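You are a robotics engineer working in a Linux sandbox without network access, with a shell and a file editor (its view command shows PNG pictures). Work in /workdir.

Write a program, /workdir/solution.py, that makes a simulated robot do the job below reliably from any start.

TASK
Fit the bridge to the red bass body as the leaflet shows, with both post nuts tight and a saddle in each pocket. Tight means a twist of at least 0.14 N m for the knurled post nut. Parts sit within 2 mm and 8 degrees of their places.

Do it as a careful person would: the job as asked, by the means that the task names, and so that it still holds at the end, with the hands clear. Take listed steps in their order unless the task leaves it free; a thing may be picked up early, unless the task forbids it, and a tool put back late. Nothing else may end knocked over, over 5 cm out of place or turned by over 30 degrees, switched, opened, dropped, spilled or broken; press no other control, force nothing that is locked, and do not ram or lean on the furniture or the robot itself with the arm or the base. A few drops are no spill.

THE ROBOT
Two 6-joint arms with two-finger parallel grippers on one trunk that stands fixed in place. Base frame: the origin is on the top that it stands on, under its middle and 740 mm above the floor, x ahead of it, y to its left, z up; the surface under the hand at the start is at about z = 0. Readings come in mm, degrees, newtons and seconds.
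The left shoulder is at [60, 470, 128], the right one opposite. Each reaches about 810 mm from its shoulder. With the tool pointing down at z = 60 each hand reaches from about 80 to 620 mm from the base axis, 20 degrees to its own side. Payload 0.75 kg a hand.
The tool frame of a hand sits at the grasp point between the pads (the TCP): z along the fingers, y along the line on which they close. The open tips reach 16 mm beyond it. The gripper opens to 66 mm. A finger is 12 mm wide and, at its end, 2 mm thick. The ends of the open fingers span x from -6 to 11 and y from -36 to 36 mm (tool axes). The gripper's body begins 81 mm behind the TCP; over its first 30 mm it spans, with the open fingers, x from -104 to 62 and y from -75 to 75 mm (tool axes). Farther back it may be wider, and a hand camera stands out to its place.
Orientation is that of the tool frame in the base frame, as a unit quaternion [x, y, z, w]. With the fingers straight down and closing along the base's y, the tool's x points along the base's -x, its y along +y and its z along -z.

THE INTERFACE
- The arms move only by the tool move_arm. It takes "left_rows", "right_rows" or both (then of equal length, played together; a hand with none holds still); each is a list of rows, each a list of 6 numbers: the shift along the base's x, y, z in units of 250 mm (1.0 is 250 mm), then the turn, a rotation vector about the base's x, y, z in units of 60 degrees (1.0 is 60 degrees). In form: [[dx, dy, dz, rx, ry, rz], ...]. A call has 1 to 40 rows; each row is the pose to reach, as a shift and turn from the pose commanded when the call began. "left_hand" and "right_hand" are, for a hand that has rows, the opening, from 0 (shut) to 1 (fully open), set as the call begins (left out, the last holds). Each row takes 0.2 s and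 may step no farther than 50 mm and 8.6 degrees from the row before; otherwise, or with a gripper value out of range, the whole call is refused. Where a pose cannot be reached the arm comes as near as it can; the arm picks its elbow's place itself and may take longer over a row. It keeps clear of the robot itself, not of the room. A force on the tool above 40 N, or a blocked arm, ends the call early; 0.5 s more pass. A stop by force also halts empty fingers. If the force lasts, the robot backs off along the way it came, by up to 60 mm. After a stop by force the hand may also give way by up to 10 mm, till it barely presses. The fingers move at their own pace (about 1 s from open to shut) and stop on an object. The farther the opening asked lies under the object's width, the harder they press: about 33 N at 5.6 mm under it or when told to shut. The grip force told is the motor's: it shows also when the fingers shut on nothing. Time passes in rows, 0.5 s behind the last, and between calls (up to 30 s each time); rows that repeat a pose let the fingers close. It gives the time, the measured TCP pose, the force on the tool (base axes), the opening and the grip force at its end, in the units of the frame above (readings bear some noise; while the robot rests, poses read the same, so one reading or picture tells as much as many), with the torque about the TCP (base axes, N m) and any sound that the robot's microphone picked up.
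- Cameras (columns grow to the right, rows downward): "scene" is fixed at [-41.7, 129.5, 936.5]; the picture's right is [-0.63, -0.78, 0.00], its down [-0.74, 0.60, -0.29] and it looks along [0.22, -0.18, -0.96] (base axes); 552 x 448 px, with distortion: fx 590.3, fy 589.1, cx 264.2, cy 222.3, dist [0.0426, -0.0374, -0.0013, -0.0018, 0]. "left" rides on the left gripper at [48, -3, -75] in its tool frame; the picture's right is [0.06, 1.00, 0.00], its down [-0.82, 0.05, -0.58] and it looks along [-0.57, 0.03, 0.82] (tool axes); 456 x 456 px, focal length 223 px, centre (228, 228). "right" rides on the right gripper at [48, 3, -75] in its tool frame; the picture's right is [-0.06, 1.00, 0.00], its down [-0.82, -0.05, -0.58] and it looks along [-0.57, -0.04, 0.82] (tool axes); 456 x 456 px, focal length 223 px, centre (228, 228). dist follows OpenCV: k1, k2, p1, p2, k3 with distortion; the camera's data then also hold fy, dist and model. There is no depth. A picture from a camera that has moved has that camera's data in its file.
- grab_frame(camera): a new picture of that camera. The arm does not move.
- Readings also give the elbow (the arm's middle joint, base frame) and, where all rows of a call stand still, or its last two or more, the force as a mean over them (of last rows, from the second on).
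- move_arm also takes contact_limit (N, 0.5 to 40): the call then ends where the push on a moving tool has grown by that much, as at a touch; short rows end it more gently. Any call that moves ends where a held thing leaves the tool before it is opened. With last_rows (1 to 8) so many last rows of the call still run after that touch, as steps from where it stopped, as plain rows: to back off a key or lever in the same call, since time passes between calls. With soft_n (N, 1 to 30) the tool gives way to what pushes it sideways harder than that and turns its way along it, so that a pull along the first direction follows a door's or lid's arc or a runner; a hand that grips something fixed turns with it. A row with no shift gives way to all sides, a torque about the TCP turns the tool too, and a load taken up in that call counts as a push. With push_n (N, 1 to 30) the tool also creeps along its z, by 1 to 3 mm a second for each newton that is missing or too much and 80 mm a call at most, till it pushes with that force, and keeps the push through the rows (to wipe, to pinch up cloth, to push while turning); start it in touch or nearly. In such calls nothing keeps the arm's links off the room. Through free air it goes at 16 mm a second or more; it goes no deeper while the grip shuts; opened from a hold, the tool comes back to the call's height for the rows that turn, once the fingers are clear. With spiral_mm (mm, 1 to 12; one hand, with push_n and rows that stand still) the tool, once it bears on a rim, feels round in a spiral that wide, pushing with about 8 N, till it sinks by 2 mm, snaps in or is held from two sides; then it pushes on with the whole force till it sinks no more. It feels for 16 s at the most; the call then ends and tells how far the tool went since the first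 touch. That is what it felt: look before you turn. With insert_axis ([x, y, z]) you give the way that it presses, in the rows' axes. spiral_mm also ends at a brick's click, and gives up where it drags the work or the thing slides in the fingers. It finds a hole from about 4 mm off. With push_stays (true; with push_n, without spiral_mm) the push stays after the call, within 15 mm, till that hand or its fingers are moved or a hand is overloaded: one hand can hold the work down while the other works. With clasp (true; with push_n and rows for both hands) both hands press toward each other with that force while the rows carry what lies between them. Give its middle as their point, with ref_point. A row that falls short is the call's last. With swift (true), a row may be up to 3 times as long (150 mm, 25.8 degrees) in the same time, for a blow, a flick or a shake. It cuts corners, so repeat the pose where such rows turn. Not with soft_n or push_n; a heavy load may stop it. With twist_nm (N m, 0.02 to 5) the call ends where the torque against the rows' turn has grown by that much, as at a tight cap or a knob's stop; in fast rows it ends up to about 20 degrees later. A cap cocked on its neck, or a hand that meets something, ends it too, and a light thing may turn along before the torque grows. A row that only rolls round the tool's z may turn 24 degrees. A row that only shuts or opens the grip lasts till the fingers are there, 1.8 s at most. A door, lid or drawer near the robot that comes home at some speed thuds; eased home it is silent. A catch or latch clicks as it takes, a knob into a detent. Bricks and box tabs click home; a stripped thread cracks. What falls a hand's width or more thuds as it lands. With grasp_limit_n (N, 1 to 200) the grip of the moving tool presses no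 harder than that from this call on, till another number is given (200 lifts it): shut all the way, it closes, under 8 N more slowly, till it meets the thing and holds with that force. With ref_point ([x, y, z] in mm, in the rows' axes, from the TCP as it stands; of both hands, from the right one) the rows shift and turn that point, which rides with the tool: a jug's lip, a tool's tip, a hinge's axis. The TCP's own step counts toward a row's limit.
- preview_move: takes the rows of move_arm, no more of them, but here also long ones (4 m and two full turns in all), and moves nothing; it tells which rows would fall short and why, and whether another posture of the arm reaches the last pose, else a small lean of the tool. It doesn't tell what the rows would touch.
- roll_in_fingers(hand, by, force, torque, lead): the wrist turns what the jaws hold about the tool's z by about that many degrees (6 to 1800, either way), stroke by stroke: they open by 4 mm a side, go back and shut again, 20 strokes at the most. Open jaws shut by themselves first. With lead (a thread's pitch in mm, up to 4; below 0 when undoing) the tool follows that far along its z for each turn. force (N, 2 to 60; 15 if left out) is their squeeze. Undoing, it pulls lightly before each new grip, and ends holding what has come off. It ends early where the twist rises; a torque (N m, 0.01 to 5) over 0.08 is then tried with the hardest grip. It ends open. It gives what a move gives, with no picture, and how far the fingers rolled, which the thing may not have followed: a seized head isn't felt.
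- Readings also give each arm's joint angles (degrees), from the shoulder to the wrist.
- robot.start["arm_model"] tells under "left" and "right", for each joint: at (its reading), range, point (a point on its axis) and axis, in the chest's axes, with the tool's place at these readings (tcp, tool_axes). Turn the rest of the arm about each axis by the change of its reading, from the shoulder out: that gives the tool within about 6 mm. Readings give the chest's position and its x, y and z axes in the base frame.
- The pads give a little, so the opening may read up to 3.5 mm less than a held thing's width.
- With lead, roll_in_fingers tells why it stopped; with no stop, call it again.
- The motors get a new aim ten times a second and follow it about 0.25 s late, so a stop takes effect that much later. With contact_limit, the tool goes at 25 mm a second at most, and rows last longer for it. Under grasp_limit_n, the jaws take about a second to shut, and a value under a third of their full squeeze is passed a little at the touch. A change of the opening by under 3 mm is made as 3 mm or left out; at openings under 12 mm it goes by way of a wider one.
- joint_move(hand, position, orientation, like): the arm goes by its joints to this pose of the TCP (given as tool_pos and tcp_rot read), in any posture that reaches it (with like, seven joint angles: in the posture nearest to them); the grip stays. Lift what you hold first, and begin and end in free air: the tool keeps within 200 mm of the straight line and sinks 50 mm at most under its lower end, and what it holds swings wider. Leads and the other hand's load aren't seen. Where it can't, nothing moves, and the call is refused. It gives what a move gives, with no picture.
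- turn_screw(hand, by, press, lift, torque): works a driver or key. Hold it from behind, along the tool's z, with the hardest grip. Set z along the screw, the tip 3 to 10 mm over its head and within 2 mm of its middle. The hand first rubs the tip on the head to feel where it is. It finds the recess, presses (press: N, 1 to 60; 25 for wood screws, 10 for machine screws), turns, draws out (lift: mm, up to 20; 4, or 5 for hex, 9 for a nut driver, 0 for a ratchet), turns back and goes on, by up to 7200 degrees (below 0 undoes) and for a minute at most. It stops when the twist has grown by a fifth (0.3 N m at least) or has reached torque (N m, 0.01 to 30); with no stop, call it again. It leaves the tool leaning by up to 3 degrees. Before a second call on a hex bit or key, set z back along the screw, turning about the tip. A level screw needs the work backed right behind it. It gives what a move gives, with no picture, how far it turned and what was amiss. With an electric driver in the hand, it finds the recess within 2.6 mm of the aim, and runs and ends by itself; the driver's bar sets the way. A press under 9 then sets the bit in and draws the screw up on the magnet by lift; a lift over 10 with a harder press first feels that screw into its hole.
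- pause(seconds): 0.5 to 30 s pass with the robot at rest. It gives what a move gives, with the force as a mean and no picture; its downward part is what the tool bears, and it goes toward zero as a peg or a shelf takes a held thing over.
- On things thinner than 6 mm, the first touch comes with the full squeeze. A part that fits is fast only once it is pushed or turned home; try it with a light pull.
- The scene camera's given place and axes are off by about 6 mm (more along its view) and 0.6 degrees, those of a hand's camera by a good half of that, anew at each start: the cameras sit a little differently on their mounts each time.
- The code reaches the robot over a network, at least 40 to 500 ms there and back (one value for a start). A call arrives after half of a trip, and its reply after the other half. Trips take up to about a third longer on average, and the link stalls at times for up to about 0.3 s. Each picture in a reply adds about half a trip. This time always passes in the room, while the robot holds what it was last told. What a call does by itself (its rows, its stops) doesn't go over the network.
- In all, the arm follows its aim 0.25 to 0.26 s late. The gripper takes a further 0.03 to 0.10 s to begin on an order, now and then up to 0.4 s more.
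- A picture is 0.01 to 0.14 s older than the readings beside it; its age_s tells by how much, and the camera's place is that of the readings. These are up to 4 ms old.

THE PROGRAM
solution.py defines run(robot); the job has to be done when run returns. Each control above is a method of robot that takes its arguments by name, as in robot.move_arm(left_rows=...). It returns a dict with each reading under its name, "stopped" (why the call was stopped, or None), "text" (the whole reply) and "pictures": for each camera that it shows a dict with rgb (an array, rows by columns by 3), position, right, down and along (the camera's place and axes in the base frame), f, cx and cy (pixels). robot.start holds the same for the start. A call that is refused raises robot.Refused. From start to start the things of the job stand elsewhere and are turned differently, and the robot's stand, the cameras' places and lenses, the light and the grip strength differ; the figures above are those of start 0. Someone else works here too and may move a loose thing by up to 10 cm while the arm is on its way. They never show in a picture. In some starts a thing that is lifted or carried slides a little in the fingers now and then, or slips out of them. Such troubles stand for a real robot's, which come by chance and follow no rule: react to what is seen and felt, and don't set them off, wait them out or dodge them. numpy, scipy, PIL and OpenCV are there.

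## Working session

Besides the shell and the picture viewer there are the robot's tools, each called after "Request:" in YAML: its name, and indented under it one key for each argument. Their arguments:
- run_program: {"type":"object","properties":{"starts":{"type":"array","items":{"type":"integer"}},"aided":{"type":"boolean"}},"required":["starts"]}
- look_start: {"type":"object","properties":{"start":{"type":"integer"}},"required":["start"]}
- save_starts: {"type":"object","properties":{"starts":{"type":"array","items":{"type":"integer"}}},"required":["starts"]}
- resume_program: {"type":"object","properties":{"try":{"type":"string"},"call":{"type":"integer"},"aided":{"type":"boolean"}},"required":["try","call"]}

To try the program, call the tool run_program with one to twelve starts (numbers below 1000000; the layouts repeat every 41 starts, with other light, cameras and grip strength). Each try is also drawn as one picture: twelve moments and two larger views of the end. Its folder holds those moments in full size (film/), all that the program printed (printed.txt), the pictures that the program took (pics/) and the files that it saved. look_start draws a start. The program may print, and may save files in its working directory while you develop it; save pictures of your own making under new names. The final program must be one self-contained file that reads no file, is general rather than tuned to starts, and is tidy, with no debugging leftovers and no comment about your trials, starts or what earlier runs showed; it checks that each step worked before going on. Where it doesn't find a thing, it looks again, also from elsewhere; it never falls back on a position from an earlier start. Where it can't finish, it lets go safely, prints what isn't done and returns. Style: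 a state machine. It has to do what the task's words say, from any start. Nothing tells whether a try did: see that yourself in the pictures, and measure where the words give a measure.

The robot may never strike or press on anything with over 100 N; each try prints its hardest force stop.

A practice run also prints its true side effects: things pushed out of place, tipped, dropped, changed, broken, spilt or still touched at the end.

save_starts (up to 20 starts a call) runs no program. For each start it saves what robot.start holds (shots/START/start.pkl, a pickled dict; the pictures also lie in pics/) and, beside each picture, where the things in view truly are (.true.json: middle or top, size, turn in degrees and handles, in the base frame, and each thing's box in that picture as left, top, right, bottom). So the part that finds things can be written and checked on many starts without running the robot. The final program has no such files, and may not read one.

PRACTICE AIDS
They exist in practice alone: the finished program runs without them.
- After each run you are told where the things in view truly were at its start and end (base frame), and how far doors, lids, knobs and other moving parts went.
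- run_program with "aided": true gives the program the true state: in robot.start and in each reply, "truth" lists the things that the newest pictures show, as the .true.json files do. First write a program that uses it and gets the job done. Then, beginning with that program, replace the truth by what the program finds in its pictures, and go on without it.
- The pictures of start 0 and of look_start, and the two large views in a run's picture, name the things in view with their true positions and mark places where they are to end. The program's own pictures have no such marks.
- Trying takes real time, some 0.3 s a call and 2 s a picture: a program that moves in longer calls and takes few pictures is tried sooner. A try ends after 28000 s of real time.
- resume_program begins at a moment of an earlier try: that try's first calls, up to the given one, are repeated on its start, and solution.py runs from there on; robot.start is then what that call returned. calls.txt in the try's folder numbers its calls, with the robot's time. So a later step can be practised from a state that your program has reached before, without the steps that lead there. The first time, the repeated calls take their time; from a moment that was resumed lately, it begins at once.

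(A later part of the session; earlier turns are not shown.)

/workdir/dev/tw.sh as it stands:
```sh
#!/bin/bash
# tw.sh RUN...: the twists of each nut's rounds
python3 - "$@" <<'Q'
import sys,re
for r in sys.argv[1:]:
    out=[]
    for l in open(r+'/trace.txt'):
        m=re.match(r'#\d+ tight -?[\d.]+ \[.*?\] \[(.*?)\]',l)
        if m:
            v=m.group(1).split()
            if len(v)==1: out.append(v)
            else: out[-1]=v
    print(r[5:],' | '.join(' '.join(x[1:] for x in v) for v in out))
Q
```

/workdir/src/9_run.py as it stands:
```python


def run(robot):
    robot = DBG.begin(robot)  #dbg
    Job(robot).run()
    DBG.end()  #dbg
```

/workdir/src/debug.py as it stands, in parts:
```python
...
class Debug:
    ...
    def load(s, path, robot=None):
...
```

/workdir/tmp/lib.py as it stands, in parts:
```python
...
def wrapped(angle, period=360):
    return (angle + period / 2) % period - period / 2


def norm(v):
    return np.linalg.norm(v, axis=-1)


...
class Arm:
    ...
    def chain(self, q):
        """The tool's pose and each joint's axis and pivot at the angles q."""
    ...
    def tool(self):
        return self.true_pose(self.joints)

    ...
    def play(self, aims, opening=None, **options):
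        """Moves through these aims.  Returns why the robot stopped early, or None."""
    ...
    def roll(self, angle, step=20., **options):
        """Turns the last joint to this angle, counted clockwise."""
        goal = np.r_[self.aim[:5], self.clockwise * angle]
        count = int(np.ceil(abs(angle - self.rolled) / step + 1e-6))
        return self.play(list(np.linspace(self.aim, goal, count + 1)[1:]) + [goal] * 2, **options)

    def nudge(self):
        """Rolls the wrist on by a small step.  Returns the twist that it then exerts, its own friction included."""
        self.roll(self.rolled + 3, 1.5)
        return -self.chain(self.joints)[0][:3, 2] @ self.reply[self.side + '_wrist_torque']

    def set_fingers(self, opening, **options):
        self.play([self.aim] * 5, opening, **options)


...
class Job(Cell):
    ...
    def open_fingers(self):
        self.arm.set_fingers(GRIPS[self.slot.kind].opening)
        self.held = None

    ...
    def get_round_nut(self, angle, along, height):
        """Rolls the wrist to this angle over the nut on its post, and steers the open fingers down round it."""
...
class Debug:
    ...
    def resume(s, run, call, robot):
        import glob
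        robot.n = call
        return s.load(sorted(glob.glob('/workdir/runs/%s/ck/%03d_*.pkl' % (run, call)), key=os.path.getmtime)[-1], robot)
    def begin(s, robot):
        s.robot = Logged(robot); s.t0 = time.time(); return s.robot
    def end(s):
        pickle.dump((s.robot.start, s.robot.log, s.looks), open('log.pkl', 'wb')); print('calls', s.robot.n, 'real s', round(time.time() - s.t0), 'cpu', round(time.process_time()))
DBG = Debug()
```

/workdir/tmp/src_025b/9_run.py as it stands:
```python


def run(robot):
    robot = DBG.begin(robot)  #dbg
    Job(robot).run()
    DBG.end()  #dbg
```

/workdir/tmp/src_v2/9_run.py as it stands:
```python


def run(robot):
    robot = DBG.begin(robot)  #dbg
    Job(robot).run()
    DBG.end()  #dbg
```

```bash
cd /workdir && grep "^X" runs/046_start24/trace.txt | cut -c1-330; echo; grep "^X" runs/047_start24/trace.txt | cut -c1-300; echo; for d in runs/031_start21 runs/031_start34 runs/034_start21 runs/034_start34; do echo "== $d"; grep "^X" $d/trace.txt | cut -c1-900; done
```

```text
X yaw 90.0
X curve 0.0012613266734853598 0.07/-28 0.08/-31 0.06/-34 0.06/-37 0.04/-40 0.04/-43 0.04/-46 0.06/-49 0.06/-52 0.03/-55 0.07/-58 0.04/-61 0.00/-64 0.06/-67 0.04/-70 0.07/-73 0.06/-76 0.02/-79 0.06/-82 0.07/-85 0.09/-87 0.08/-89 0.14/-90 0.16/-92 0.14/-92 0.12/-92 0.06/-92 0.10/-93 0.07/-93 0.03/-93 0.03/-93 0.08/-93 0.18/-93 0.1
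X base yaw -93.0 -94.0 fr 0.050 mean 0.052 peak 0.113 [ 6  8  9  2  1 -2  1  6  5 14 11  9  6  5  5 -1] F [2. 2. 1.] [ 3.  1. -0.] [-0. -0. -0.] walk [ 1.1 -1.2 -0.3] 16.6
X roll40 yaw -94.0 -95.0 fr 0.025 mean 0.075 peak 0.117 [11 13 10  6  8  4  1  2  9  9 11 12 12  9  7 -4] F [ 1. -2.  2.] [ 1. -2.  1.] [-3. -9.  1.] walk [-0.6 -2.6  0.3] 16.9
X low yaw -95.0 -96.0 fr 0.038 mean 0.081 peak 0.128 [11 12  6  7  4  6  6  6  9 13 13 12 10  9  3  3] F [2. 2. 0.] [2. 0. 0.] [-2.  1. -1.] walk [ 1.1 -0.9  0.2] 16.9
X high yaw -96.0 -97.0 fr 0.025 mean 0.069 peak 0.111 [10 15  4  8  3  2  5  3  7 11 10 13  9  4  4 -1] F [-4. -2.  1.] [ 2.  1. -0.] [ 5. -2.  0.] walk [ 1.4 -0.1 -0.2] 16.9
X along4 yaw -97.0 -98.0 fr 0.018 mean 0.081 peak 0.126 [11 15 12 10  8 -1  1  3  8 10 18  9  9  8  6  3] F [2. 0. 0.] [-1. -1.  0.] [ 3. -1.  0.] walk [ 1.8 -3.  -0.8] 16.9
X along.5 yaw -98.0 -98.0 fr 0.019 mean 0.111 peak 0.158 [15 15 13 11 12  7  2  7  6 12 16 16 15 12  9  7] F [2. 1. 2.] [ 1.  1. -0.] [ 3. -0.  0.] walk [-0.5  0.1 -0.4] 16.9
X shake yaw -98.0 -99.0 fr 0.028 mean 0.082 peak 0.122 [15 12  9 11  4  5  5  8 11  9  2  6] F [-2. -1. -0.] [-2. -2.  0.] [ 5. -2. -0.] walk [ 1.5 -0.3 -0.4] 16.9
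X presettle yaw -99.0 -100.0 fr 0.019 mean 0.090 peak 0.137 [10 13 12 10  9  6  4  3  9  6 13 14 15  9  6  5] F [2. 2. 2.] [-3. -2. -0.] [ 1. -1.  1.] walk [ 0.6 -1.7 -0.3] 16.9
X tiltx yaw -100.0 -100.0 fr 0.011 mean 0.081 peak 0.141 [10 12 11  7  4  3  0  8  0  3 15 14 12 17  7  5] F [-2. -0.  0.] [-7. -4. -3.] [-4.  0. -0.] walk [ 0.8  0.1 -0.2] 17.2
X pushy yaw -100.0 -101.0 fr 0.040 mean 0.043 peak 0.098 [ 9 10  8  2  1  6 -1 -1 -3  2  7 15  7  1  1  5] F [3. 3. 1.] [-10.  -8.  -3.] [-1. -2. -0.] walk [2.9 0.2 0.3] 16.9
X pushy- yaw -101.0 -102.0 fr 0.026 mean 0.083 peak 0.137 [ 2 14 10 14  9  5  7  5 -2  8  1 14 13 14 11  9] F [-1. -0. -1.] [9. 7. 1.] [ 4. -1.  0.] walk [-0.6 -3.6 -0.5] 16.9
X down yaw -102.0 -102.0 fr 0.049 mean 0.061 peak 0.116 [ 1  1  3  5 12  5  5  4  3  3  5  6 11 14 10  9] F [-1. -1.  0.] [-0.  0. -9.] [-0. -1. -4.] walk [ 0.8 -2.   2.2] 16.9
X fast yaw -102.0 -102.0 fr 0.004 mean 0.070 peak 0.070 [ 6 16 -1] F [-1. -1. -0.] [-1. -0.  1.] [12. -8.  0.] walk [ 2.6  4.  -0.3] 15.3
X hold yaw -102.0 -103.0 fr 0.013 mean 0.049 peak 0.078 [4 5 6 6 9 8 2 4 0 1 6 9] F [-1. -1.  0.] [ 0. -0.  0.] [ 3. -1.  0.] walk [ 0.3 -1.  -0.5] 16.6
X rif ['fingers rolled: 120.0', 'strokes: 2'] -103.0

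X yaw 90.0
X curve 0.008568320725922656 0.04/-28 0.00/-31 0.05/-34 0.07/-37 0.04/-40 0.08/-43 0.03/-46 0.05/-49 0.06/-52 0.04/-55 0.02/-58 0.03/-61 0.06/-64 0.00/-67 0.04/-70 -0.01/-73 0.05/-76 0.05/-79 0.07/-82 0.07/-85 0.06/-87 0.11/-89 0.14/-90 0.16/-92 0.13/-92 0.11/-92
X along0.3 yaw -92.0 -94.0 fr 0.029 mean 0.083 peak 0.171 [10  7  5  4  1  2  2  7 17  7 11 12  5  2  2 13 18 20  5 16] F [-0. -2.  1.] [-0.  3. -0.] [ 6.  3. -2.] walk [3.  5.  0.4] 15.6
X along1.2 yaw -94.0 -95.0 fr 0.022 mean 0.092 peak 0.155 [ 9 11 11  8  7  4  1  8 18 16 14 15 11  5  5  5  7 10  8 12] F [0. 2. 0.] [-1.  3. -1.] [-4. -3.  0.] walk [-0.  -0.6 -0.3] 16.9
X along2.2 yaw -95.0 -96.0 fr 0.047 mean 0.068 peak 0.129 [11 10 10  6  1  4  4  5 11 10 17 10  9  0  4  2  2  7  5  8] F [-0.  2.  1.] [-0.  1. -0.] [-4. -4. -1.] walk [ 1.4 -0.7 -0.4] 16.9
X along0.3 yaw -96.0 -97.0 fr 0.034 mean 0.076 peak 0.151 [ 3  5  0  9 12 13 11 12  5  2  6 12 14 19 13 -1 -1  3 12  4] F [-2. -1.  1.] [-2. -1. -0.] [14. -3. -4.] walk [3.3 7.  0.5] 14.0
X along1.2 yaw -97.0 -98.0 fr 0.039 mean 0.071 peak 0.128 [ 0 -2  8  8 11 18  8  9  5  2  3  4  5  9 11 16 12  5  7  3] F [2. 2. 1.] [ 2. -0. -1.] [ 0. -1.  0.] walk [ 0.8 -0.6 -0.2] 16.9
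X along2.2 yaw -98.0 -99.0 fr 0.014 mean 0.093 peak 0.154 [ 7  7  3  7 15 18 13 11  8  5  7  2  3  9 10 15 14 12  9 10] F [-3. -3.  0.] [ 2.  2. -0.] [ 1. -1. -1.] walk [ 0.6 -0.6 -0.8] 16.9
X along0.3 yaw -99.0 -100.0 fr 0.023 mean 0.084 peak 0.142 [14 12 16 11  7  8 -7  3  9 13 15 14 14  1  4  6  7 11 12 -1] F [3. 0. 1.] [-6.  0. -2.] [ 7. -9.  0.] walk [ 1.9  4.5 -0.4] 15.9
X along1.2 yaw -100.0 -101.0 fr 0.011 mean 0.103 peak 0.135 [20  8 13 14  9  9  7 12  5  8 14 14 13  3  9  7  7 11  8 17] F [ 4. -1.  1.] [ 4.  1. -1.] [ 1.  1. -2.] walk [ 1.   0.6 -0.2] 16.6
X along2.2 yaw -101.0 -102.0 fr -0.003 mean 0.102 peak 0.150 [20 11 13 14 12 11  6  7 11 11 13 16 14 14  6  3  4  2  4 10] F [3. 0. 1.] [ 5. -1. -1.] [ 0. -2. -0.] walk [ 1.  -1.5 -0.2] 16.6
X along0.3 yaw -102.0 -102.0 fr 0.031 mean 0.036 peak 0.142 [ 5  4  8 12 15 15 12 10 -2 -1 -3  6  4 -5 -2 -1 -4 -1  0  0] F [ 2. -2. -0.] [ 4. -5. -0.] [ 2.  3. -2.] walk [ 8.   9.1 -1.9] 0.0
X along1.2 yaw -102.0 -103.0 fr 0.020 mean 0.081 peak 0.124 [ 1  0  4  7 10 13 10 13 10  7  8  5  2 11 11 15 11 11  9  3] F [-0.  0.  0.] [ 1. -1.  0.] [-1. -3. -1.] walk [ 0.5 -0.4 -0.4] 16.9
X along2.2 yaw -103.0 -103.0 fr 0.018 mean 0.089 peak 0.200 [ 5  6  0  1  6 15 13  9  7  4  5  1  3 16 17 22 21 14  9  3] F [ 2. -3.  1.] [ 1. -1. -0.] [ -4. -10.  -0.] walk [ 0.9 -3.6 -0.1] 16.9
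X along0.3 yaw -103.0 -104.0 fr 0.026 mean 0.102 peak 0.189 [14 15 13  3  8  3  0  8 12 13 18 20 19  0  8  7  9 11 15  5] F [1. 2. 0.] [-0.  2. -1.] [3. 1. 0.] walk [ 3.4  3.6 -1.3] 15.9
X along1.2 yaw -104.0 -104.0 fr 0.017 mean 0.082 peak 0.130 [13 17  8  7  8  2  2  4 10 15 14 11 13  7  7  4  4  6  6 11] F [-0.  4.  0.] [-0.  4.  1.] [-0.  1. -1.] walk [ 0.7 -0.4 -1. ] 16.6
X along2.2 yaw -104.0 -105.0 fr 0.026 mean 0.090 peak 0.152 [12 12  9  4 11  7  2  5  6 15 13 17 15 11 11  3  2  5  8 10] F [ 1.  5. -1.] [ 0. -1. -0.] [-3. -3.  0.] walk [ 1.6 -1.   0.1] 16.6

== runs/031_start21
== runs/031_start34
== runs/034_start21
X yaw 44.0
X free -99.5/0.01/33.4/44 -96.7/0.02/33.4/nan -93.5/0.00/33.4/nan -90.7/0.03/33.4/nan -87.5/-0.01/33.4/nan -84.9/0.02/33.4/nan -81.8/0.02/33.4/nan -78.7/0.01/33.4/nan -75.6/-0.01/33.4/nan -72.8/0.00/33.4/nan
X grip 28.2 44.0
X on -70.5/0.12/16.8/44 -67.1/0.10/16.8/nan -64.1/0.10/16.8/44 -61.3/0.07/16.6/nan -58.2/0.11/16.6/44 -55.4/0.13/16.6/nan -52.8/0.17/16.6/43 -49.9/0.18/16.6/nan -46.9/0.26/16.8/43 -43.7/0.16/16.8/nan -40.5/0.12/16.8/43 -37.4/0.12/16.8/nan -34.1/0.04/16.8/43 -31.1/0.02/16.6/nan -28.3/0.08/16.6/43 -25.4/0.16/16.6/nan
X back -26.2/-0.15/16.6/43 -29.1/-0.17/16.6/nan -32.2/-0.15/16.8/45 -35.5/-0.16/16.6/nan -38.5/-0.15/16.6/51 -41.6/-0.09/16.6/nan -44.8/-0.08/16.6/57 -48.1/-0.08/16.6/nan -51.0/-0.07/16.6/63 -53.8/-0.02/16.6/nan -57.1/-0.01/16.6/70 -60.0/-0.01/16.6/nan -63.0/-0.05/16.8/76 -66.1/-0.05/16.8/nan -69.3/-0.01/16.8/82 -71.9/-0.03/16.8/nan -75.4/0.01/16.8/89 -78.2/-0.00/16.8/nan -81.0/-0.03/16.8/94 -84.1/0.00/16.8/nan -87.2/-0.04/16.6/101 -89.9/-0.05/16.6/nan -93.3/-0.03/16.6/107 -95.8/-0.04/16.6/nan -98.8/-0.04/16.6/113 -101.9/-0.03/16.6/nan -105.1/-0.04/16.6/119 -108.2/-0.03/16.6/nan -111.2/-0.03/16.6/125 -114.0/0.06/16.6/nan
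X on -112.7/-0.01/16.6/127 -110.5/0.01/16.6/nan -108.6/0.03/16.6/123 -106.6/0.03/16.6/nan -104.7/-0.01/16.6/120 -102.5/0.04/16.6/nan -100.9/0.01/16.6/116 -98.8/0.01/16.6/nan -96.7/0.00/16.6/112 -94.8/0.00/16.6/nan -93.1/0.03/16.6/108 -90.7/0.01/16.6/nan -88.7/0.02/16.6/104 -86.9/0.00/16.6/nan -84.6/0.05/16.6/100 -82.8/0.00/16.6/nan -80.5/-0.01/16.6/96 -78.9/0.05/16.6/nan -76.6/0.07/16.6/92 -74.8/0.00/16.6/nan -72.7/0.01/16.6/88 -70.8/-0.00/16.6/nan -68.6/0.01/16.6/84 -66.7/0.02/16.6/nan -64.6/0.00/16.6/80 -62.8/0.03/16.6/nan -60.8/0.00/16.6/76 -58.5/0.01/16.6/nan -56.5/0.00/16.6/72 -54.3/0.00/16.6/nan -52.7/0.01/16.6/68 -50.8/-0.02/16.6/nan -48.6/0.04/16.6/64 -46.7/0.02/16.6/nan -44.7/0.04/16.6/60 -42.7/0.06/16.6/nan -40.9/0.08/16.6/57 -39.1/0.05/16.6/nan -37.1/0.12/16.6/54 -35.1/0.12/16.6/nan -33.2/0.11/16.6/51 -31.4/0.14/16.6/nan -29.3/0.15/16.6/48 -27.8/0.20/16.6/nan -25.7/0.19/16.6/4
X sweep 4 stopped in row 14 (right hand): the held thing left the tool; the commanded pose is now the measured one 42.0 -0.028259952893723104
X sweep 10 stopped in row 10 (right hand): the held thing left the tool; the commanded pose is now the measured one 41.0 0.00022444069831948528
X sweep 20 stopped in row 4 (right hand): the held thing left the tool; the commanded pose is now the measured one 41.0 0.009476813378928806
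X yaw 40.0
X free -100.2/0.02/32.7/40 -97.0/0.04/32.7/nan -94.0/0.05/32.7/nan -90.8/0.02/32.7/nan -87.8/0.02/32.7/nan -84.9/0.04/32.7/nan -82.0/0.01/32.7/nan -78.9/0.02/32.7/nan -76.2/0.00/32.7/nan -72.9/0.02/32.7/nan
X grip 27.6 40.0
X on -71.1/0.16/16.8/40 -68.0/0.16/16.8/nan -64.9/0.12/16.8/40 -61.4/0.13/16.8/nan -58.5/0.09/16.8/40 -55.6/0.09/16.8/nan -52.7/0.12/16.6/40 -50.2/0.16/16.6/nan -47.2/0.19/16.6/40 -44.3/0.24/16.6/nan -41.6/0.25/16.8/39 -37.8/0.14/16.8/nan -34.9/0.14/16.8/39 -31.7/0.09/16.8/nan -28.4/0.08/16.8/39 -25.5/0.06/16.6/nan
X back -26.2/-0.17/16.6/39 -29.3/-0.19/16.8/nan -32.5/-0.19/16.8/39 -36.1/-0.13/16.8/nan -38.9/-0.12/16.8/40 -42.2/-0.10/16.8/nan -45.3/-0.06/16.8/40 -48.3/-0.09/16.6/nan -51.1/-0.12/16.6/40 -53.7/-0.21/16.6/nan -56.6/-0.20/16.6/40 -59.5/-0.19/16.6/nan -62.3/-0.21/16.6/41 -65.2/-0.25/16.8/nan -69.3/-0.03/16.6/41 -72.3/-0.09/16.3/nan -75.4/-0.06/16.1/41 -77.8/-0.14/16.1/nan -80.5/-0.22/16.1/42 -83.9/-0.14/16.1/nan -87.6/-0.03/15.6/42 -90.9/0.05/15.2/nan -93.8/0.01/15.0/42 -96.0/-0.08/14.7/nan -99.2/-0.01/14.3/42 -103.3/0.06/12.2/nan -105.8/-0.01/0.0/42 -108.4/-0.03/0.0/nan -111.6/0.00/0.0/42 -114.7/0.02/0.0/nan
X on -113.1/0.01/0.0/42 -111.1/0.01/0.0/nan -109.0/0.00/0.0/42 -107.0/0.03/0.0/nan -104.9/0.03/0.0/42 -102.7/0.02/0.0/nan -100.9/0.01/0.0/42 -98.8/0.01/0.0/nan -96.9/0.04/0.0/42 -95.1/-0.02/0.0/nan -93.0/0.03/0.0/42 -91.0/0.02/0.0/nan -89.0/0.06/0.0/42 -87.0/0.04/0.0/nan -85.0/0.00/0.0/42 -83.1/0.02/0.0/nan -81.0/0.00/0.0/42 -79.3/0.02/0.0/nan -77.1/0.00/0.0/42 -74.8/0.04/0.0/nan -72.9/-0.00/0.0/42 -71.1/0.03/0.0/nan -69.1/0.05/0.0/42 -67.0/0.03/0.0/nan -65.0/-0.02/0.0/42 -63.1/-0.01/0.0/nan -61.3/0.00/0.0/42 -59.3/0.02/0.0/nan -57.2/0.00/0.0/42 -55.4/0.03/0.0/nan -53.0/0.06/0.0/42 -51.2/0.03/0.0/nan -49.0/0.00/0.0/42 -46.9/-0.03/0.0/nan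 -45.3/0.06/0.0/42 -43.4/0.02/0.0/nan -41.3/-0.01/0.0/42 -39.5/0.06/0.0/nan -37.6/0.02/0.0/42 -35.4/0.07/0.0/nan -33.6/0.01/0.0/42 -31.3/0.02/0.0/nan -29.5/0.05/0.0/42 -27.4/0.02/0.0/nan -25.5/0.05/0.0/42 -23.3/0.01/0.0/nan -21.6/0.05/0.0/42 -19.5/0.02/0.
X sweep 4 stopped in row 37 (right hand): the held thing left the tool; the commanded pose is now the measured one 43.0 0.02097754856125677
X sweep 10 stopped in row 4 (right hand): the held thing left the tool; the commanded pose is now the measured one 44.0 -0.04113173024417283
X sweep 20 stopped in row 6 (right hand): the held thing left the tool; the commanded pose is now the measured one 42.0 -0.019657745572507372
X free -3.6/0.01/32.9/41 -6.8/0.02/32.9/nan -10.0/-0.01/32.9/nan -12.9/0.01/32.9/nan -15.9/-0.01/32.9/nan -19.2/0.02/32.9/nan -22.0/0.03/32.9/nan -24.9/-0.00/32.9/nan
X back -28.0/-0.01/16.1/41 -31.2/0.05/15.6/nan -33.8/-0.10/15.4/41 -36.8/-0.12/15.2/nan -39.5/-0.13/15.0/41 -42.9/-0.00/14.5/nan -46.4/0.05/12.0/41 -49.2/0.08/11.3/nan -51.1/-0.11/11.3/41 -55.1/0.07/9.7/nan -57.5/0.01/0.0/42 -60.3/-0.03/0.0/nan -63.3/0.03/0.0/42 -66.2/-0.02/0.0/nan -69.3/0.01/0.0/42 -72.2/0.03/0.0/nan -75.1/-0.02/0.0/42 -78.2/0.02/0.0/nan -81.1/-0.03/0.0/42 -84.1/-0.00/0.0/nan -87.5/-0.01/0.0/42 -90.2/-0.02/0.0/nan -93.5/0.01/0.0/42 -96.2/-0.03/0.0/nan
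X on -93.4/0.00/0.0/42 -90.4/-0.00/0.0/nan -87.5/0.03/0.0/nan -84.5/0.03/0.0/42 -81.4/0.01/0.0/nan -78.4/0.02/0.0/nan -75.5/0.01/0.0/42 -72.4/-0.01/0.0/nan -69.6/0.04/0.0/nan -66.8/0.03/0.0/42 -63.9/0.02/0.0/nan -60.7/0.01/0.0/nan -57.6/0.01/0.0/42 -54.4/0.04/0.0/nan -51.6/0.00/0.0/nan -48.6/-0.01/0.0/42 -45.8/-0.01/0.0/nan -42.7/0.02/0.0/nan -39.4/0.00/0.0/42 -36.7/-0.02/0.0/nan -33.7/0.03/0.0/nan -30.7/-0.03/0.0/42 -27.5/0.04/0.0/nan -24.5/-0.00/0.0/nan -21.6/0.01/0.0/42 -18.8/0.01/0.0/nan -15.8/0.04/0.0/nan -12.8/0.04/0.0/42 -9.5/0.02/0.0/nan -7.0/0.04/0.0/nan
X roll 0.17 ['fingers rolled: 28.0', 'strokes: 2', 'stopped: the twist at the wrist rose to the torque asked for'] 41.0
X roll 0.3 ['fingers rolled: 110.0', 'strokes: 2', 'stopped: the grip shut on nothing'] 41.0
== runs/034_start34
X yaw 48.0
X free -98.1/-0.05/32.6/48 -95.1/-0.02/32.6/nan -92.2/-0.01/32.6/nan -89.0/-0.00/32.6/nan -86.0/-0.00/32.6/nan -83.1/-0.04/32.6/nan -80.3/-0.02/32.6/nan -77.3/0.00/32.6/nan -74.2/-0.02/32.6/nan -70.9/-0.03/32.6/nan
X grip 25.9 48.0
X on -68.7/0.09/16.6/48 -65.7/0.06/16.6/nan -62.6/0.07/16.6/48 -59.9/0.12/16.6/nan -57.5/0.25/16.6/47 -54.8/0.23/16.6/nan -51.4/0.18/16.6/47 -48.5/0.26/17.0/nan -45.4/0.22/17.0/46 -42.3/0.19/17.0/nan -39.1/0.16/17.0/46 -36.0/0.11/16.6/nan -32.6/0.08/16.6/46 -30.2/0.15/16.6/nan -27.5/0.18/16.6/46 -25.0/0.24/16.6/nan
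X back -25.5/-0.13/16.6/46 -28.0/-0.16/16.6/nan -31.1/-0.20/16.6/46 -33.7/-0.18/16.6/nan -36.9/-0.14/16.6/49 -40.2/-0.14/16.6/nan -43.3/-0.15/16.6/56 -46.2/-0.11/16.6/nan -49.3/-0.07/16.6/62 -52.5/-0.08/16.6/nan -55.6/-0.02/16.6/68 -59.1/-0.03/16.6/nan -61.7/-0.06/16.6/74 -64.9/-0.05/16.6/nan -67.5/-0.05/16.6/80 -70.5/-0.05/16.6/nan -73.6/-0.05/16.6/87 -76.4/-0.05/16.6/nan -79.6/-0.08/16.6/93 -82.7/-0.07/16.6/nan -85.7/-0.03/16.6/99 -88.8/-0.03/16.6/nan -91.4/-0.04/16.6/105 -94.5/-0.03/16.6/nan -97.7/-0.05/16.6/111 -100.8/-0.07/16.6/nan -103.5/-0.05/16.6/117 -106.6/-0.06/16.6/nan -109.6/-0.04/16.6/123 -112.6/-0.06/16.6/nan
X on -110.8/0.00/16.6/125 -109.1/-0.00/16.6/nan -106.9/0.02/16.6/121 -104.9/0.02/16.6/nan -103.2/-0.01/16.6/117 -101.4/0.07/16.6/nan -99.3/-0.05/16.6/114 -97.0/0.00/16.6/nan -94.7/-0.01/16.6/109 -93.5/0.05/16.6/nan -91.2/0.02/16.6/106 -89.0/0.02/16.6/nan -86.8/0.00/16.6/102 -84.9/0.01/16.6/nan -83.2/0.10/16.6/98 -80.9/-0.02/16.6/nan -78.7/0.03/16.6/94 -77.6/0.05/16.6/nan -75.0/0.00/16.6/90 -73.1/0.04/16.6/nan -71.0/-0.01/16.6/86 -68.6/-0.00/16.6/nan -67.0/0.02/16.6/82 -65.0/0.08/16.6/nan -62.6/-0.02/16.6/78 -60.8/0.02/16.6/nan -58.6/-0.02/16.6/74 -56.9/-0.01/16.6/nan -54.7/-0.02/16.6/70 -53.0/-0.00/16.6/nan -50.4/-0.04/16.6/66 -49.3/0.05/16.6/nan -47.2/0.07/16.6/63 -45.2/0.07/16.6/nan -43.6/0.13/16.6/60 -41.1/0.10/16.6/nan -39.6/0.19/16.6/56 -37.8/0.19/16.6/nan -35.4/0.15/16.6/54 -34.0/0.21/16.6/nan -31.8/0.21/16.6/51 -30.2/0.19/16.6/nan -27.9/0.25/16.6/48 -26.2/0.24/16.6/nan -24.5/0.26/
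X sweep 4 stopped in row 34 (right hand): the held thing left the tool; the commanded pose is now the measured one 46.0 -0.00953927135679011
X sweep 10 stopped in row 7 (right hand): the held thing left the tool; the commanded pose is now the measured one 46.0 -0.017266096536701032
X sweep 20 stopped in row 8 (right hand): the held thing left the tool; the commanded pose is now the measured one 47.0 0.04923451224957132
X free -5.8/-0.02/33.0/47 -8.7/0.00/33.0/nan -11.8/0.03/33.0/nan -14.5/-0.03/33.0/nan -17.5/0.01/33.0/nan -20.4/0.04/33.0/nan -23.6/0.00/33.0/nan -26.8/-0.02/33.0/nan
X back -29.0/-0.10/16.6/47 -31.7/-0.13/16.6/nan -34.4/-0.19/16.6/47 -37.5/-0.19/16.6/nan -40.8/-0.14/16.6/48 -43.9/-0.15/17.0/nan -47.2/-0.12/17.0/49 -50.0/-0.10/17.0/nan -52.9/-0.11/16.6/49 -56.3/-0.05/16.6/nan -59.2/-0.07/16.6/49 -62.0/-0.11/16.6/nan -64.0/-0.21/16.6/49 -67.0/-0.21/16.6/nan -70.2/-0.20/16.6/54 -73.7/-0.12/16.6/nan -77.2/-0.08/16.6/60 -80.1/-0.08/16.6/nan -83.3/-0.06/16.6/67 -86.3/-0.01/16.6/nan -89.3/-0.01/16.6/73 -92.3/-0.01/16.6/nan -95.4/-0.02/16.6/79 -98.2/-0.03/16.6/nan
X on -95.9/0.02/16.6/80 -92.8/0.04/16.6/nan -90.0/0.06/16.6/nan -86.8/0.04/16.6/71 -83.9/0.05/16.6/nan -81.0/0.09/16.6/nan -77.9/0.05/16.6/62 -75.0/0.07/16.6/nan -72.4/0.14/16.6/nan -69.4/0.15/16.6/57 -66.6/0.14/16.6/nan -63.7/0.13/16.6/nan -60.7/0.20/16.6/51 -58.1/0.18/16.6/nan -55.3/0.20/16.6/nan -52.0/0.15/17.0/49 -48.6/0.12/17.0/nan -45.5/0.11/17.0/nan -42.4/0.09/17.0/49 -39.5/0.06/16.6/nan -36.3/0.03/16.6/nan -33.5/0.08/16.6/49 -30.6/0.11/16.6/nan -27.8/0.16/16.6/nan -25.0/0.18/16.6/48 -22.6/0.23/16.6/nan -18.6/0.11/17.0/nan -16.2/0.15/17.0/48 -12.7/0.07/17.0/nan -9.4/0.08/16.6/nan
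X roll 0.17 ['fingers rolled: 12.0', 'strokes: 2', 'stopped: the twist at the wrist rose to the torque asked for'] 48.0
X roll 0.3 ['fingers rolled: 200.0', 'strokes: 3'] 47.0
```

```bash
cd /workdir && dev/tw.sh runs/055_* runs/056_* runs/057_*; cat dev/run.py; cat build.sh; ls src; cat src/0_*.py | head -120
```

```text
055_start36 .23 | .23
055_start37 .16 .16 .16 .17 .19 | .16 .16 .2
055_start38 .23 | .27
055_start39 .39 | .32
055_start43 .2 | .24
055_start46 .19 .21 | .14 .15 .22
055_start48 .23 | .29
055_start51 .22 | .31
055_start61 .25 | .23
055_start64 .2 | .16 .22
055_start65 .23 | .23
055_start74 .2 | .21
056_start100 .17 .14 .19 | .11 .24
056_start103 .16 .14 .21 | .21
056_start106 .18 .18 | .2
056_start108 .23 | .33
056_start110 .17 .17 | .15 .15 .16 .18 .16
056_start116 .29 | .32
056_start82 .24 | .2
056_start86 .24 | .22
056_start91 .17 .19 .2 | .17 .15 .19
056_start95 .15 .14 .16 .19 .12 .15 | .21
056_start96 .2 | .26
056_start99 .14 .22 | .25
057_start124 .18 .17 | .31
057_start126 .14 .15 .18 .16 .15 .12 .16 | .13 .17 .18 .15 .16 .15
057_start129 .31 | .22
057_start131 .11 .12 .18 .13 .14 .14 .2 | .15 .17 .16 .13 .18
057_start134 .24 | .37
057_start135 .22 | .23
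057_start138 .2 | .14 .12 .21
057_start139 .2 | .19 .21
057_start142 .24 | .25
057_start145 .18 .2 | .31
057_start148 .24 | .18 .19
057_start150 .17 .16 .17 .15 .14 .16 | .26
def run(robot):
    import traceback, contextlib, io
    robot = DBG.begin(robot); out = open('trace.txt', 'w', 1)
    with contextlib.redirect_stdout(out):
        try:
            if RESUME:
                job = DBG.resume(*min(RESUME, key=lambda r: len(RESUME) > 1 and norm(np.array(pickle.load(open('/workdir/runs/%s/log.pkl' % r[0], 'rb'))[1][r[1] - 1][2]['right_tool_pos']) - robot.start['right_tool_pos'])), robot); job.survey_, first = job.survey, getattr(job, job.next)
                def once():
                    del job.survey
                    return first()
                once.__name__ = job.next; job.survey = once
            else: job = Job(robot)
            job.run()
        except Exception: traceback.print_exc(file=out)
        DBG.end()
    L = open('trace.txt').read().split('\n')
    print('\n'.join([l[:110] for l in L if l.startswith(('Setback', 'Not done'))][:12] + L[-2:]), 'CRASH' * any('Traceback' in l for l in L))
RESUME = None
#!/bin/bash
# build.sh [tail-file]: development build;  build.sh final: the clean program
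cd /workdir
if [ "$1" = final ]; then cat src/[1-9]_*.py | grep -v '#dbg$' > solution.py
else cat src/[1-8]_*.py src/debug.py > tmp/lib.py; cat tmp/lib.py ${1:-src/9_run.py} > solution.py; fi
python3 -m py_compile solution.py
1_geometry.py
2_vision.py
3_arm.py
4_world.py
5_cell.py
6_job.py
9_run.py
debug.pycat: 'src/0_*.py': No such file or directory
```

```bash
cd /workdir && cat src/debug.py | cut -c1-260 | head -90; cat > dev/ratio.py <<'E'
import sys,re,pickle,numpy as np
for r in sys.argv[1:]:
    L=pickle.load(open(r+'/log.pkl','rb'))[1]
    rows=[]
    for l in open(r+'/trace.txt'):
        m=re.match(r"#(\d+) tight (-?[\d.]+) \[(.*?)\] \[(.*?)\].*?\], (-?[\d.]+),",l)
        if m:
            c=int(m.group(1)); tw=np.array(m.group(3).split(),float); rep=L[c-5][2]
            s='left' if 'left_rows' in L[c-5][1] else 'right'
            rows.append((s,rep[s+'_gripper_force'],float(m.group(2)),tw.mean(),tw.std(),len(m.group(4).split()),float(m.group(5))))
    if not rows: continue
    a=np.array([x[1:] for x in rows]); 
    print(r[5:],rows[0][0],'F %.1f fr %.3f mean %.3f sd %.3f mu %.2f'%(*a[:,:4].mean(0),a[:,2].mean()/(2*a[:,0].mean()*.0088)),' '.join(('|' if x[5]==1 else '')+'%d'%x[6] for x in rows))
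E
python3 dev/ratio.py runs/055_* runs/056_* runs/057_* runs/059_* | sort -k4 -n
```

```text
# ------------------------------------------------------------------ development only
import pickle, os, sys, time
np.set_printoptions(precision=2, suppress=True, linewidth=200)
class Logged:
    def __init__(s, robot): s._r = robot; s.start = robot.start; s.Refused = robot.Refused; s.n = 0; s.log = []
    def __getattr__(s, name):
        if name.startswith('_'): raise AttributeError(name)
        f = getattr(s._r, name)
        def call(**k):
            o = f(**k); s.n += 1
            s.log.append((name, {a: b for a, b in k.items()}, {a: b for a, b in o.items() if a != 'pictures'}))
            if name not in ('grab_frame', 'preview_move') and (o.get('stopped') or name != 'move_arm' or set(k) & {'push_n', 'spiral_mm', 'twist_nm'}):
                print('   #%d' % s.n, name, {a: b for a, b in k.items() if 'rows' not in a}, 'stopped:', o.get('stopped'), '|', ' '.join(l for l in o['text'].split('\n') if 'sound' in l or 'heard' in l))
            elif 'sound' in o.get('text', ''): print('   #%d' % s.n, 'SOUND', [l for l in o['text'].split('\n') if 'sound' in l])
            return o
        return call
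    def __reduce__(s): return (int, (0,))
class Debug:
    robot = None; fits = {}; count = 0; quiet = False
    def note(s, *a):
        if not s.quiet: print('#%d' % (s.robot.n if s.robot else 0), *a)
    def fit(s, view, fit, points, good, shown):
        if len(s.fits) > 1500: del s.fits[next(iter(s.fits))]
        s.fits[id(fit.covariance)] = (fit.covariance, view.project(points), good, shown)
    looks = {}
    def look(s, arm):
        s.looks[s.robot.n] = (arm.side, arm.joints, arm.opening, arm.errors, arm.first_mount, arm.balance)
    def landing(s, arm):
        s.last_landing = between(arm.true_pose(arm.joints), arm.true_pose(arm.aim))
    def show(s, view, fits, name, half=None, sc=None):
        fits = [f for f in ([fits] if isinstance(fits, Fit) else fits) if id(f.covariance) in s.fits]
        U = np.vstack([s.fits[id(f.covariance)][1][s.fits[id(f.covariance)][3]] for f in fits] + [np.zeros((0, 2))])
        if not len(U): U = np.array([[0, 0], [456, 456.]])
        lo, hi = U.min(0), U.max(0); half = half or int(max(40, (hi - lo).max() / 2 + 15)); c = ((lo + hi) / 2).astype(int)
        sc = 300 / half / 2 * (1.5 if half > 70 else 1)
        im = cv2.copyMakeBorder((255 * (view.rgb[..., ::-1] / 255.) ** .75).astype(np.uint8), half, half, half, half, 0)[c[1]:c[1] + 2 * half, c[0]:c[0] + 2 * half]
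        im = cv2.resize(im, None, fx=sc, fy=sc, interpolation=cv2.INTER_CUBIC)
        for f in fits:
            _, uv, good, shown = s.fits[id(f.covariance)]
            for u, g, sh in zip(uv - c + half, good, shown):
                if sh: cv2.circle(im, tuple(np.round(((u + .5) * sc - .5) * 16).astype(int)), 13, (255, 255, 0) if g else (255, 0, 255), -1, cv2.LINE_AA, 4)
        if s.robot is None: s.image = im; return
        os.makedirs('dbg', exist_ok=True); s.count += 1
        cv2.imwrite('dbg/%03d_%s.png' % (s.robot.n, name), im)
    def world(s, job):
        for a in job.arms: print(a.side, 'errors', a.errors)
        print('body', between(job.body.pose, np.eye(4))[PLANAR], 'parts', [(p.kind, *np.round(between(p.pose, np.eye(4))[PLANAR]).astype(int).tolist()) for p in job.parts])
        print('chi', [(x.arm.side[0] + x.thing.kind[:2], round(float(norm(Calibration.linearise(x)[0])), 1)) for x in job.calibration.sightings if x.thing.kind == 'body' or norm(Calibration.linearise(x)[0]) > 2])
        h = job.terrain.height; im = cv2.applyColorMap((255 * np.sqrt(np.minimum(h, 265) / 265)).astype(np.uint8), cv2.COLORMAP_VIRIDIS)
        im = cv2.resize(im.transpose(1, 0, 2)[::-1], None, fx=2, fy=2, interpolation=cv2.INTER_NEAREST)
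        for p in job.parts:
            for x, y, z, r in carried(p.pose, part_hull(p.kind)):
                cv2.circle(im, (int((x + 100) / 2), int((480 - y) / 2)), int(r / 2), {'bar': (255, 255, 255), 'nut': (0, 0, 255), 'saddle': (0, 255, 255)}[p.kind], -1)
        cv2.imwrite('terrain.png', im)
    def state(s, job, state):
        print('#%d' % s.robot.n, '==', state.__name__, job.slots.index(job.slot) if job.slot else '')
        job.next = state.__name__
        s.checkpoint(job, job.next)
    def checkpoint(s, job, name):
        import copy
        j = copy.copy(job); j.__dict__.pop('survey', None); j.__dict__.pop('survey_', None)
        if j.terrain is not None:
            j.terrain = copy.copy(j.terrain); j.terrain.distance = None
        os.makedirs('ck', exist_ok=True)
        class P(pickle.Pickler):
            def persistent_id(self, o):
                return o.__name__ if isinstance(o, type) and globals().get(o.__name__) is o and o.__module__ == __name__ else None
        import gzip
        with gzip.open('ck/%03d_%s.pkl' % (s.robot.n, name), 'wb', 1) as f: P(f, protocol=1).dump(j)
    def load(s, path, robot=None):
        import gzip
        class U(pickle.Unpickler):
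            def persistent_load(self, name): return globals().get(name, Job)
        with gzip.open(path, 'rb') as f: j = U(f).load()
        if j.terrain.built and j.body: j.terrain.build(j.body.pose, j.slots)
        j.robot = robot
        for a in j.arms: a.robot = robot
        return j
    def truth(s, job):
        T = s.robot.log[-1][2].get('truth') if s.robot else None
        if not T: return ''
        bar = [t for t in T if t['name'] == 'bridge bar']; c = job.fitter.tool[:3, 3]
        t = min(T, key=lambda t: norm(np.array(t['centre']) - c))
        return 'TRUE', t['centre'], t['yaw'], t['tilt']
    def resume(s, run, call, robot):
        import glob
        robot.n = call
        return s.load(sorted(glob.glob('/workdir/runs/%s/ck/%03d_*.pkl' % (run, call)), key=os.path.getmtime)[-1], robot)
    def begin(s, robot):
056_start100 right F 21.0 fr 0.034 mean 0.106 sd 0.051 mu 0.29 |105 103 102 |129 128
057_start131 right F 21.0 fr 0.018 mean 0.095 sd 0.047 mu 0.26 |153 152 151 150 149 148 147 |105 104 103 102 101
057_start138 right F 21.0 fr 0.026 mean 0.095 sd 0.056 mu 0.26 |-15 |68 67 66
059_start4099 right F 21.9 fr 0.035 mean 0.069 sd 0.046 mu 0.18 |67 66 |-76 -78 -79 -80 -81 -82 -83 -84 -85 -86 -87 -88 -88 -89
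056_start95 right F 22.1 fr 0.018 mean 0.097 sd 0.048 mu 0.25 |39 37 36 35 34 33 |101
059_start10007 right F 22.1 fr 0.032 mean 0.092 sd 0.048 mu 0.24 |130 129 128 127 126 125 124 |91 90 89 88
055_start46 right F 22.8 fr 0.023 mean 0.116 sd 0.051 mu 0.29 |-38 -39 |-88 -89 -90
055_start37 right F 23.1 fr 0.025 mean 0.107 sd 0.050 mu 0.26 |81 80 79 78 76 |20 18 17
056_start99 right F 24.1 fr 0.010 mean 0.116 sd 0.067 mu 0.27 |-59 -61 |-117
056_start110 left F 25.0 fr 0.018 mean 0.104 sd 0.048 mu 0.24 |169 168 |-32 -33 -34 -36 -37
057_start126 right F 25.1 fr 0.021 mean 0.086 sd 0.052 mu 0.20 |23 21 20 19 18 17 16 |85 83 82 80 79 78
059_start1003 right F 25.1 fr 0.025 mean 0.112 sd 0.050 mu 0.25 |-41 -43 -44 |-79 -81
056_start106 right F 25.9 fr 0.024 mean 0.137 sd 0.045 mu 0.30 |-38 -39 |-53
059_start9311 right F 27.0 fr 0.020 mean 0.120 sd 0.057 mu 0.25 |170 |-43 -45
055_start64 right F 27.2 fr 0.014 mean 0.128 sd 0.053 mu 0.27 |-164 |26 25
056_start91 left F 27.7 fr 0.020 mean 0.114 sd 0.050 mu 0.23 |164 162 162 |-10 -12 -13
057_start150 right F 27.9 fr 0.027 mean 0.101 sd 0.055 mu 0.20 |-11 -13 -14 -16 -17 -18 |153
055_start48 right F 29.9 fr 0.004 mean 0.166 sd 0.066 mu 0.32 |126 |-116
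055_start74 right F 30.1 fr 0.028 mean 0.142 sd 0.056 mu 0.27 |-168 |147
056_start103 right F 30.1 fr 0.035 mean 0.098 sd 0.064 mu 0.18 |73 71 69 |-135
055_start51 right F 30.9 fr -0.016 mean 0.184 sd 0.062 mu 0.34 |11 |1
057_start135 right F 32.5 fr 0.019 mean 0.133 sd 0.065 mu 0.23 |-6 |-126
055_start65 right F 32.6 fr 0.015 mean 0.148 sd 0.062 mu 0.26 |0 |-156
055_start61 right F 32.7 fr 0.030 mean 0.162 sd 0.057 mu 0.28 |116 |-39
056_start96 right F 32.7 fr 0.011 mean 0.153 sd 0.064 mu 0.27 |1 |-159
057_start124 right F 32.7 fr 0.025 mean 0.128 sd 0.068 mu 0.22 |18 16 |26
057_start134 right F 32.7 fr 0.001 mean 0.216 sd 0.064 mu 0.38 |-7 |8
057_start142 right F 32.7 fr 0.007 mean 0.167 sd 0.062 mu 0.29 |9 |-81
055_start39 right F 32.8 fr -0.019 mean 0.227 sd 0.089 mu 0.39 |27 |2
056_start82 right F 32.8 fr 0.023 mean 0.145 sd 0.053 mu 0.25 |-3 |84
055_start43 right F 32.9 fr 0.003 mean 0.145 sd 0.057 mu 0.25 |73 |68
057_start139 right F 32.9 fr 0.024 mean 0.120 sd 0.061 mu 0.21 |-36 |1 -1
057_start148 right F 32.9 fr 0.032 mean 0.137 sd 0.058 mu 0.24 |82 |178 176
055_start36 right F 33.0 fr 0.019 mean 0.177 sd 0.045 mu 0.30 |42 |115
055_start38 right F 33.0 fr 0.009 mean 0.176 sd 0.060 mu 0.30 |-155 |-79
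056_start86 right F 33.0 fr 0.013 mean 0.159 sd 0.058 mu 0.27 |156 |-31
056_start108 right F 33.2 fr -0.003 mean 0.193 sd 0.069 mu 0.33 |-55 |-64
056_start116 right F 33.2 fr -0.004 mean 0.212 sd 0.074 mu 0.36 |48 |-82
057_start129 right F 33.5 fr 0.016 mean 0.198 sd 0.057 mu 0.34 |-145 |-84
057_start145 right F 33.5 fr 0.030 mean 0.161 sd 0.056 mu 0.27 |132 130 |1
```

```bash
cd /workdir && ls runs/057_start134/ck | tr '\n' ' '; cat > dev/x12.py <<'E'
class Exp(Job):
    def go(job):
        arm, robot = job.fitter, job.robot
        def yaw():
            T = [t for t in robot.grab_frame(camera=arm.side)['truth'] if 'nut' in t['name']]
            return min(T, key=lambda t: norm(np.array(t['centre']) - arm.tool[:3, 3]))['yaw']
        def twist(): return -arm.chain(arm.joints)[0][:3, 2] @ arm.reply[arm.side + '_wrist_torque']
        def step(d):
            arm.roll(arm.rolled + d, 1.5); t = [twist()]
            for _ in range(2): arm.play([arm.aim]); t.append(twist())
            return np.mean(t)
        def curve(name, d, n, angle=-40):
            job.get_round_nut(angle, 2.2, 2.2); fr = np.mean([step(d) for _ in range(3)])
            arm.set_fingers(0, grasp_limit_n=200); arm.set_fingers(0)
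            print('X', name, 'fr %.3f F %.1f' % (fr, arm.reply[arm.side + '_gripper_force']), yaw(), ' '.join('%.2f/%d' % (step(d) - fr, yaw()) for _ in range(n)))
            job.open_fingers()
        def undo(by):
            job.get_round_nut(60, 2.2, 2.2); arm.set_fingers(0, grasp_limit_n=200); y = yaw()
            for _ in range(30):
                arm.roll(arm.rolled - 6, 1.5)
                if wrapped(yaw() - y) >= by: break
            job.open_fingers(); print('X undone', y, yaw())
        undo(32); curve('full', 2, 22); undo(30)
        for k in range(ROUNDS):
            job.get_round_nut(-110 + 47 * (k % 4), 2.2, 2.2); fr = np.mean([arm.nudge() for _ in range(5)])
            arm.set_fingers(0, grasp_limit_n=LIMIT); arm.set_fingers(0)
            tw = np.array([arm.nudge() - fr for _ in range(22)])
            print('X weak', k, 'F %.1f mean %.3f peak %.3f' % (arm.reply[arm.side + '_gripper_force'], tw.mean(), np.convolve(tw, np.ones(3) / 3, 'valid').max()), yaw())
            job.open_fingers()
        curve('after', 1.5, 22); curve('back', -2, 22, 40)
def run(robot):
    import traceback, contextlib
    robot = DBG.begin(robot); out = open('trace.txt', 'w', 1)
    with contextlib.redirect_stdout(out):
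        try: job = DBG.resume('057_start134', CALL, robot); Exp.go(job)
        except Exception: traceback.print_exc(file=out)
        DBG.end()
    print('done')
ROUNDS, LIMIT = 12, 14
E
grep -n "== tighten" runs/057_start134/trace.txt
```

```text
000_survey.pkl 032_approach.pkl 032_choose.pkl 035_recover.pkl 037_retrace.pkl 043_choose.pkl 043_examine.pkl 050_approach.pkl 052_grasp.pkl 059_fit_bar.pkl 070_inspect.pkl 073_approach.pkl 073_choose.pkl 075_grasp.pkl 082_start_nut.pkl 099_screw.pkl 106_screw.pkl 113_screw.pkl 122_screw.pkl 129_screw.pkl 136_screw.pkl 143_screw.pkl 150_tighten.pkl 182_approach.pkl 182_choose.pkl 184_grasp.pkl 191_start_nut.pkl 203_screw.pkl 210_screw.pkl 217_screw.pkl 224_screw.pkl 231_screw.pkl 238_screw.pkl 245_tighten.pkl 273_approach.pkl 273_choose.pkl 277_grasp.pkl 285_fit_saddle.pkl 292_inspect.pkl 295_approach.pkl 295_choose.pkl 299_grasp.pkl 306_fit_saddle.pkl 314_inspect.pkl 317_approach.pkl 317_choose.pkl 321_grasp.pkl 329_fit_saddle.pkl 337_inspect.pkl 340_approach.pkl 340_choose.pkl 344_grasp.pkl 352_set_down.pkl 358_approach.pkl 358_choose.pkl 360_grasp.pkl 368_fit_saddle.pkl 375_inspect.pkl 378_choose.pkl 378_review.pkl 380_finish.pkl 133:#150 == tighten 1
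193:#245 == tighten 2
```

```bash
cd /workdir && echo "CALL = 245" >> dev/x12.py && ./build.sh dev/x12.py && echo ok
```

```text
ok
```

Request:
resume_program:
  try: "057_start134"
  call: 245
  aided: true

```text
start 134: the program ran to its end; ended at 2133 s after 781 calls; force stops 0; side effects: none; picture: runs/060_start134/film.png
truly, at the start (base frame, mm): bridge bar middle [416.0, -43.0, 5.0], turned -65.0 degrees; brass saddle middle [262.0, -157.0, 8.0], turned 152.0 degrees; brass saddle middle [142.0, -80.0, 8.0], turned -100.0 degrees; brass saddle middle [305.0, -133.0, 8.0], turned 51.0 degrees; brass saddle middle [460.0, -119.0, 8.0], turned -173.0 degrees; knurled post nut middle [340.0, -173.0, 5.0], turned -79.0 degrees; knurled post nut middle [226.0, -142.0, 5.0], turned 92.0 degrees; alnico bar middle [308.0, 435.0, 18.0], turned -90.0 degrees; brass base plate middle [233.0, 435.0, 26.0], turned -90.0 degrees; pickup leaflet middle [592.0, 250.0, 133.0], turned -90.0 degrees; red bass body middle [333.0, -424.0, 32.0], turned -90.0 degrees; bridge leaflet middle [592.0, -280.0, 133.0], turned -90.0 degrees; pole piece middle [251.0, 9.0, 19.0], turned 90.0 degrees; pole piece middle [215.0, 9.0, 19.0], turned 90.0 degrees; pole piece middle [251.0, 111.0, 19.0], turned 90.0 degrees; pole piece middle [215.0, 111.0, 19.0], turned 90.0 degrees
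truly, at the end (base frame, mm): bridge bar middle [321.0, -290.0, 52.0], turned -88.0 degrees; brass saddle middle [262.0, -157.0, 8.0], turned 152.0 degrees; brass saddle middle [142.0, -80.0, 8.0], turned -100.0 degrees; brass saddle middle [305.0, -133.0, 8.0], turned 51.0 degrees; brass saddle middle [460.0, -119.0, 8.0], turned -173.0 degrees; knurled post nut middle [271.0, -292.0, 62.0], turned 33.0 degrees; knurled post nut middle [371.0, -288.0, 62.0], turned -5.0 degrees; red bass body middle [326.0, -424.0, 32.0], turned -88.0 degrees; alnico bar middle [308.0, 435.0, 18.0], turned -90.0 degrees; brass base plate middle [233.0, 435.0, 26.0], turned -90.0 degrees; pole piece middle [251.0, 9.0, 19.0], turned 90.0 degrees; pole piece middle [215.0, 9.0, 19.0], turned 90.0 degrees; bridge leaflet middle [592.0, -280.0, 133.0], turned -90.0 degrees; pole piece middle [251.0, 43.0, 19.0], turned 90.0 degrees; pole piece middle [215.0, 43.0, 19.0], turned 90.0 degrees; wound coil middle [318.0, 60.0, 6.0], turned -88.0 degrees
done
```

```bash
cd /workdir && cp final_058.py solution.py && grep "^X\|Traceback\|Error\|SOUND" runs/060_start134/trace.txt | cut -c1-420
```

```text
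X undone 12.0 49.0
X full fr -0.022 F 32.8 49.0 -0.01/47 0.01/44 0.02/43 0.01/41 0.05/39 0.11/37 -0.01/35 0.01/33 0.05/31 -0.01/29 0.04/27 0.13/26 0.06/24 0.06/23 0.03/23 0.17/23 0.14/23 0.19/22 0.09/21 0.21/20 0.12/18 0.23/17
X undone 17.0 48.0
X weak 0 F 12.4 mean 0.056 peak 0.128 22.0
X weak 1 F 12.8 mean 0.121 peak 0.186 21.0
X weak 2 F 13.2 mean 0.121 peak 0.193 20.0
X weak 3 F 12.2 mean 0.079 peak 0.173 19.0
X weak 4 F 12.3 mean 0.103 peak 0.139 18.0
X weak 5 F 12.8 mean 0.114 peak 0.175 18.0
X weak 6 F 12.3 mean 0.147 peak 0.195 17.0
X weak 7 F 13.1 mean 0.080 peak 0.173 16.0
X weak 8 F 13.5 mean 0.093 peak 0.148 16.0
X weak 9 F 12.9 mean 0.117 peak 0.222 15.0
X weak 10 F 11.7 mean 0.121 peak 0.166 15.0
X weak 11 F 13.5 mean 0.104 peak 0.184 14.0
X after fr -0.020 F 33.2 14.0 0.16/14 0.17/14 0.11/13 0.12/13 0.19/13 0.17/13 0.08/13 0.07/13 0.02/13 0.10/13 0.08/12 0.14/12 0.23/12 0.26/12 0.24/11 0.20/11 0.31/10 0.30/10 0.30/9 0.20/9 0.30/8 0.30/8
X back fr -0.023 F 32.7 8.0 -0.10/8 -0.10/9 -0.09/9 -0.06/9 -0.09/10 -0.03/10 -0.01/10 -0.09/10 -0.10/10 -0.08/10 -0.14/11 -0.14/12 -0.15/14 -0.12/15 -0.10/17 -0.08/19 -0.09/21 -0.05/24 -0.05/26 -0.01/28 -0.06/30 -0.03/33
```

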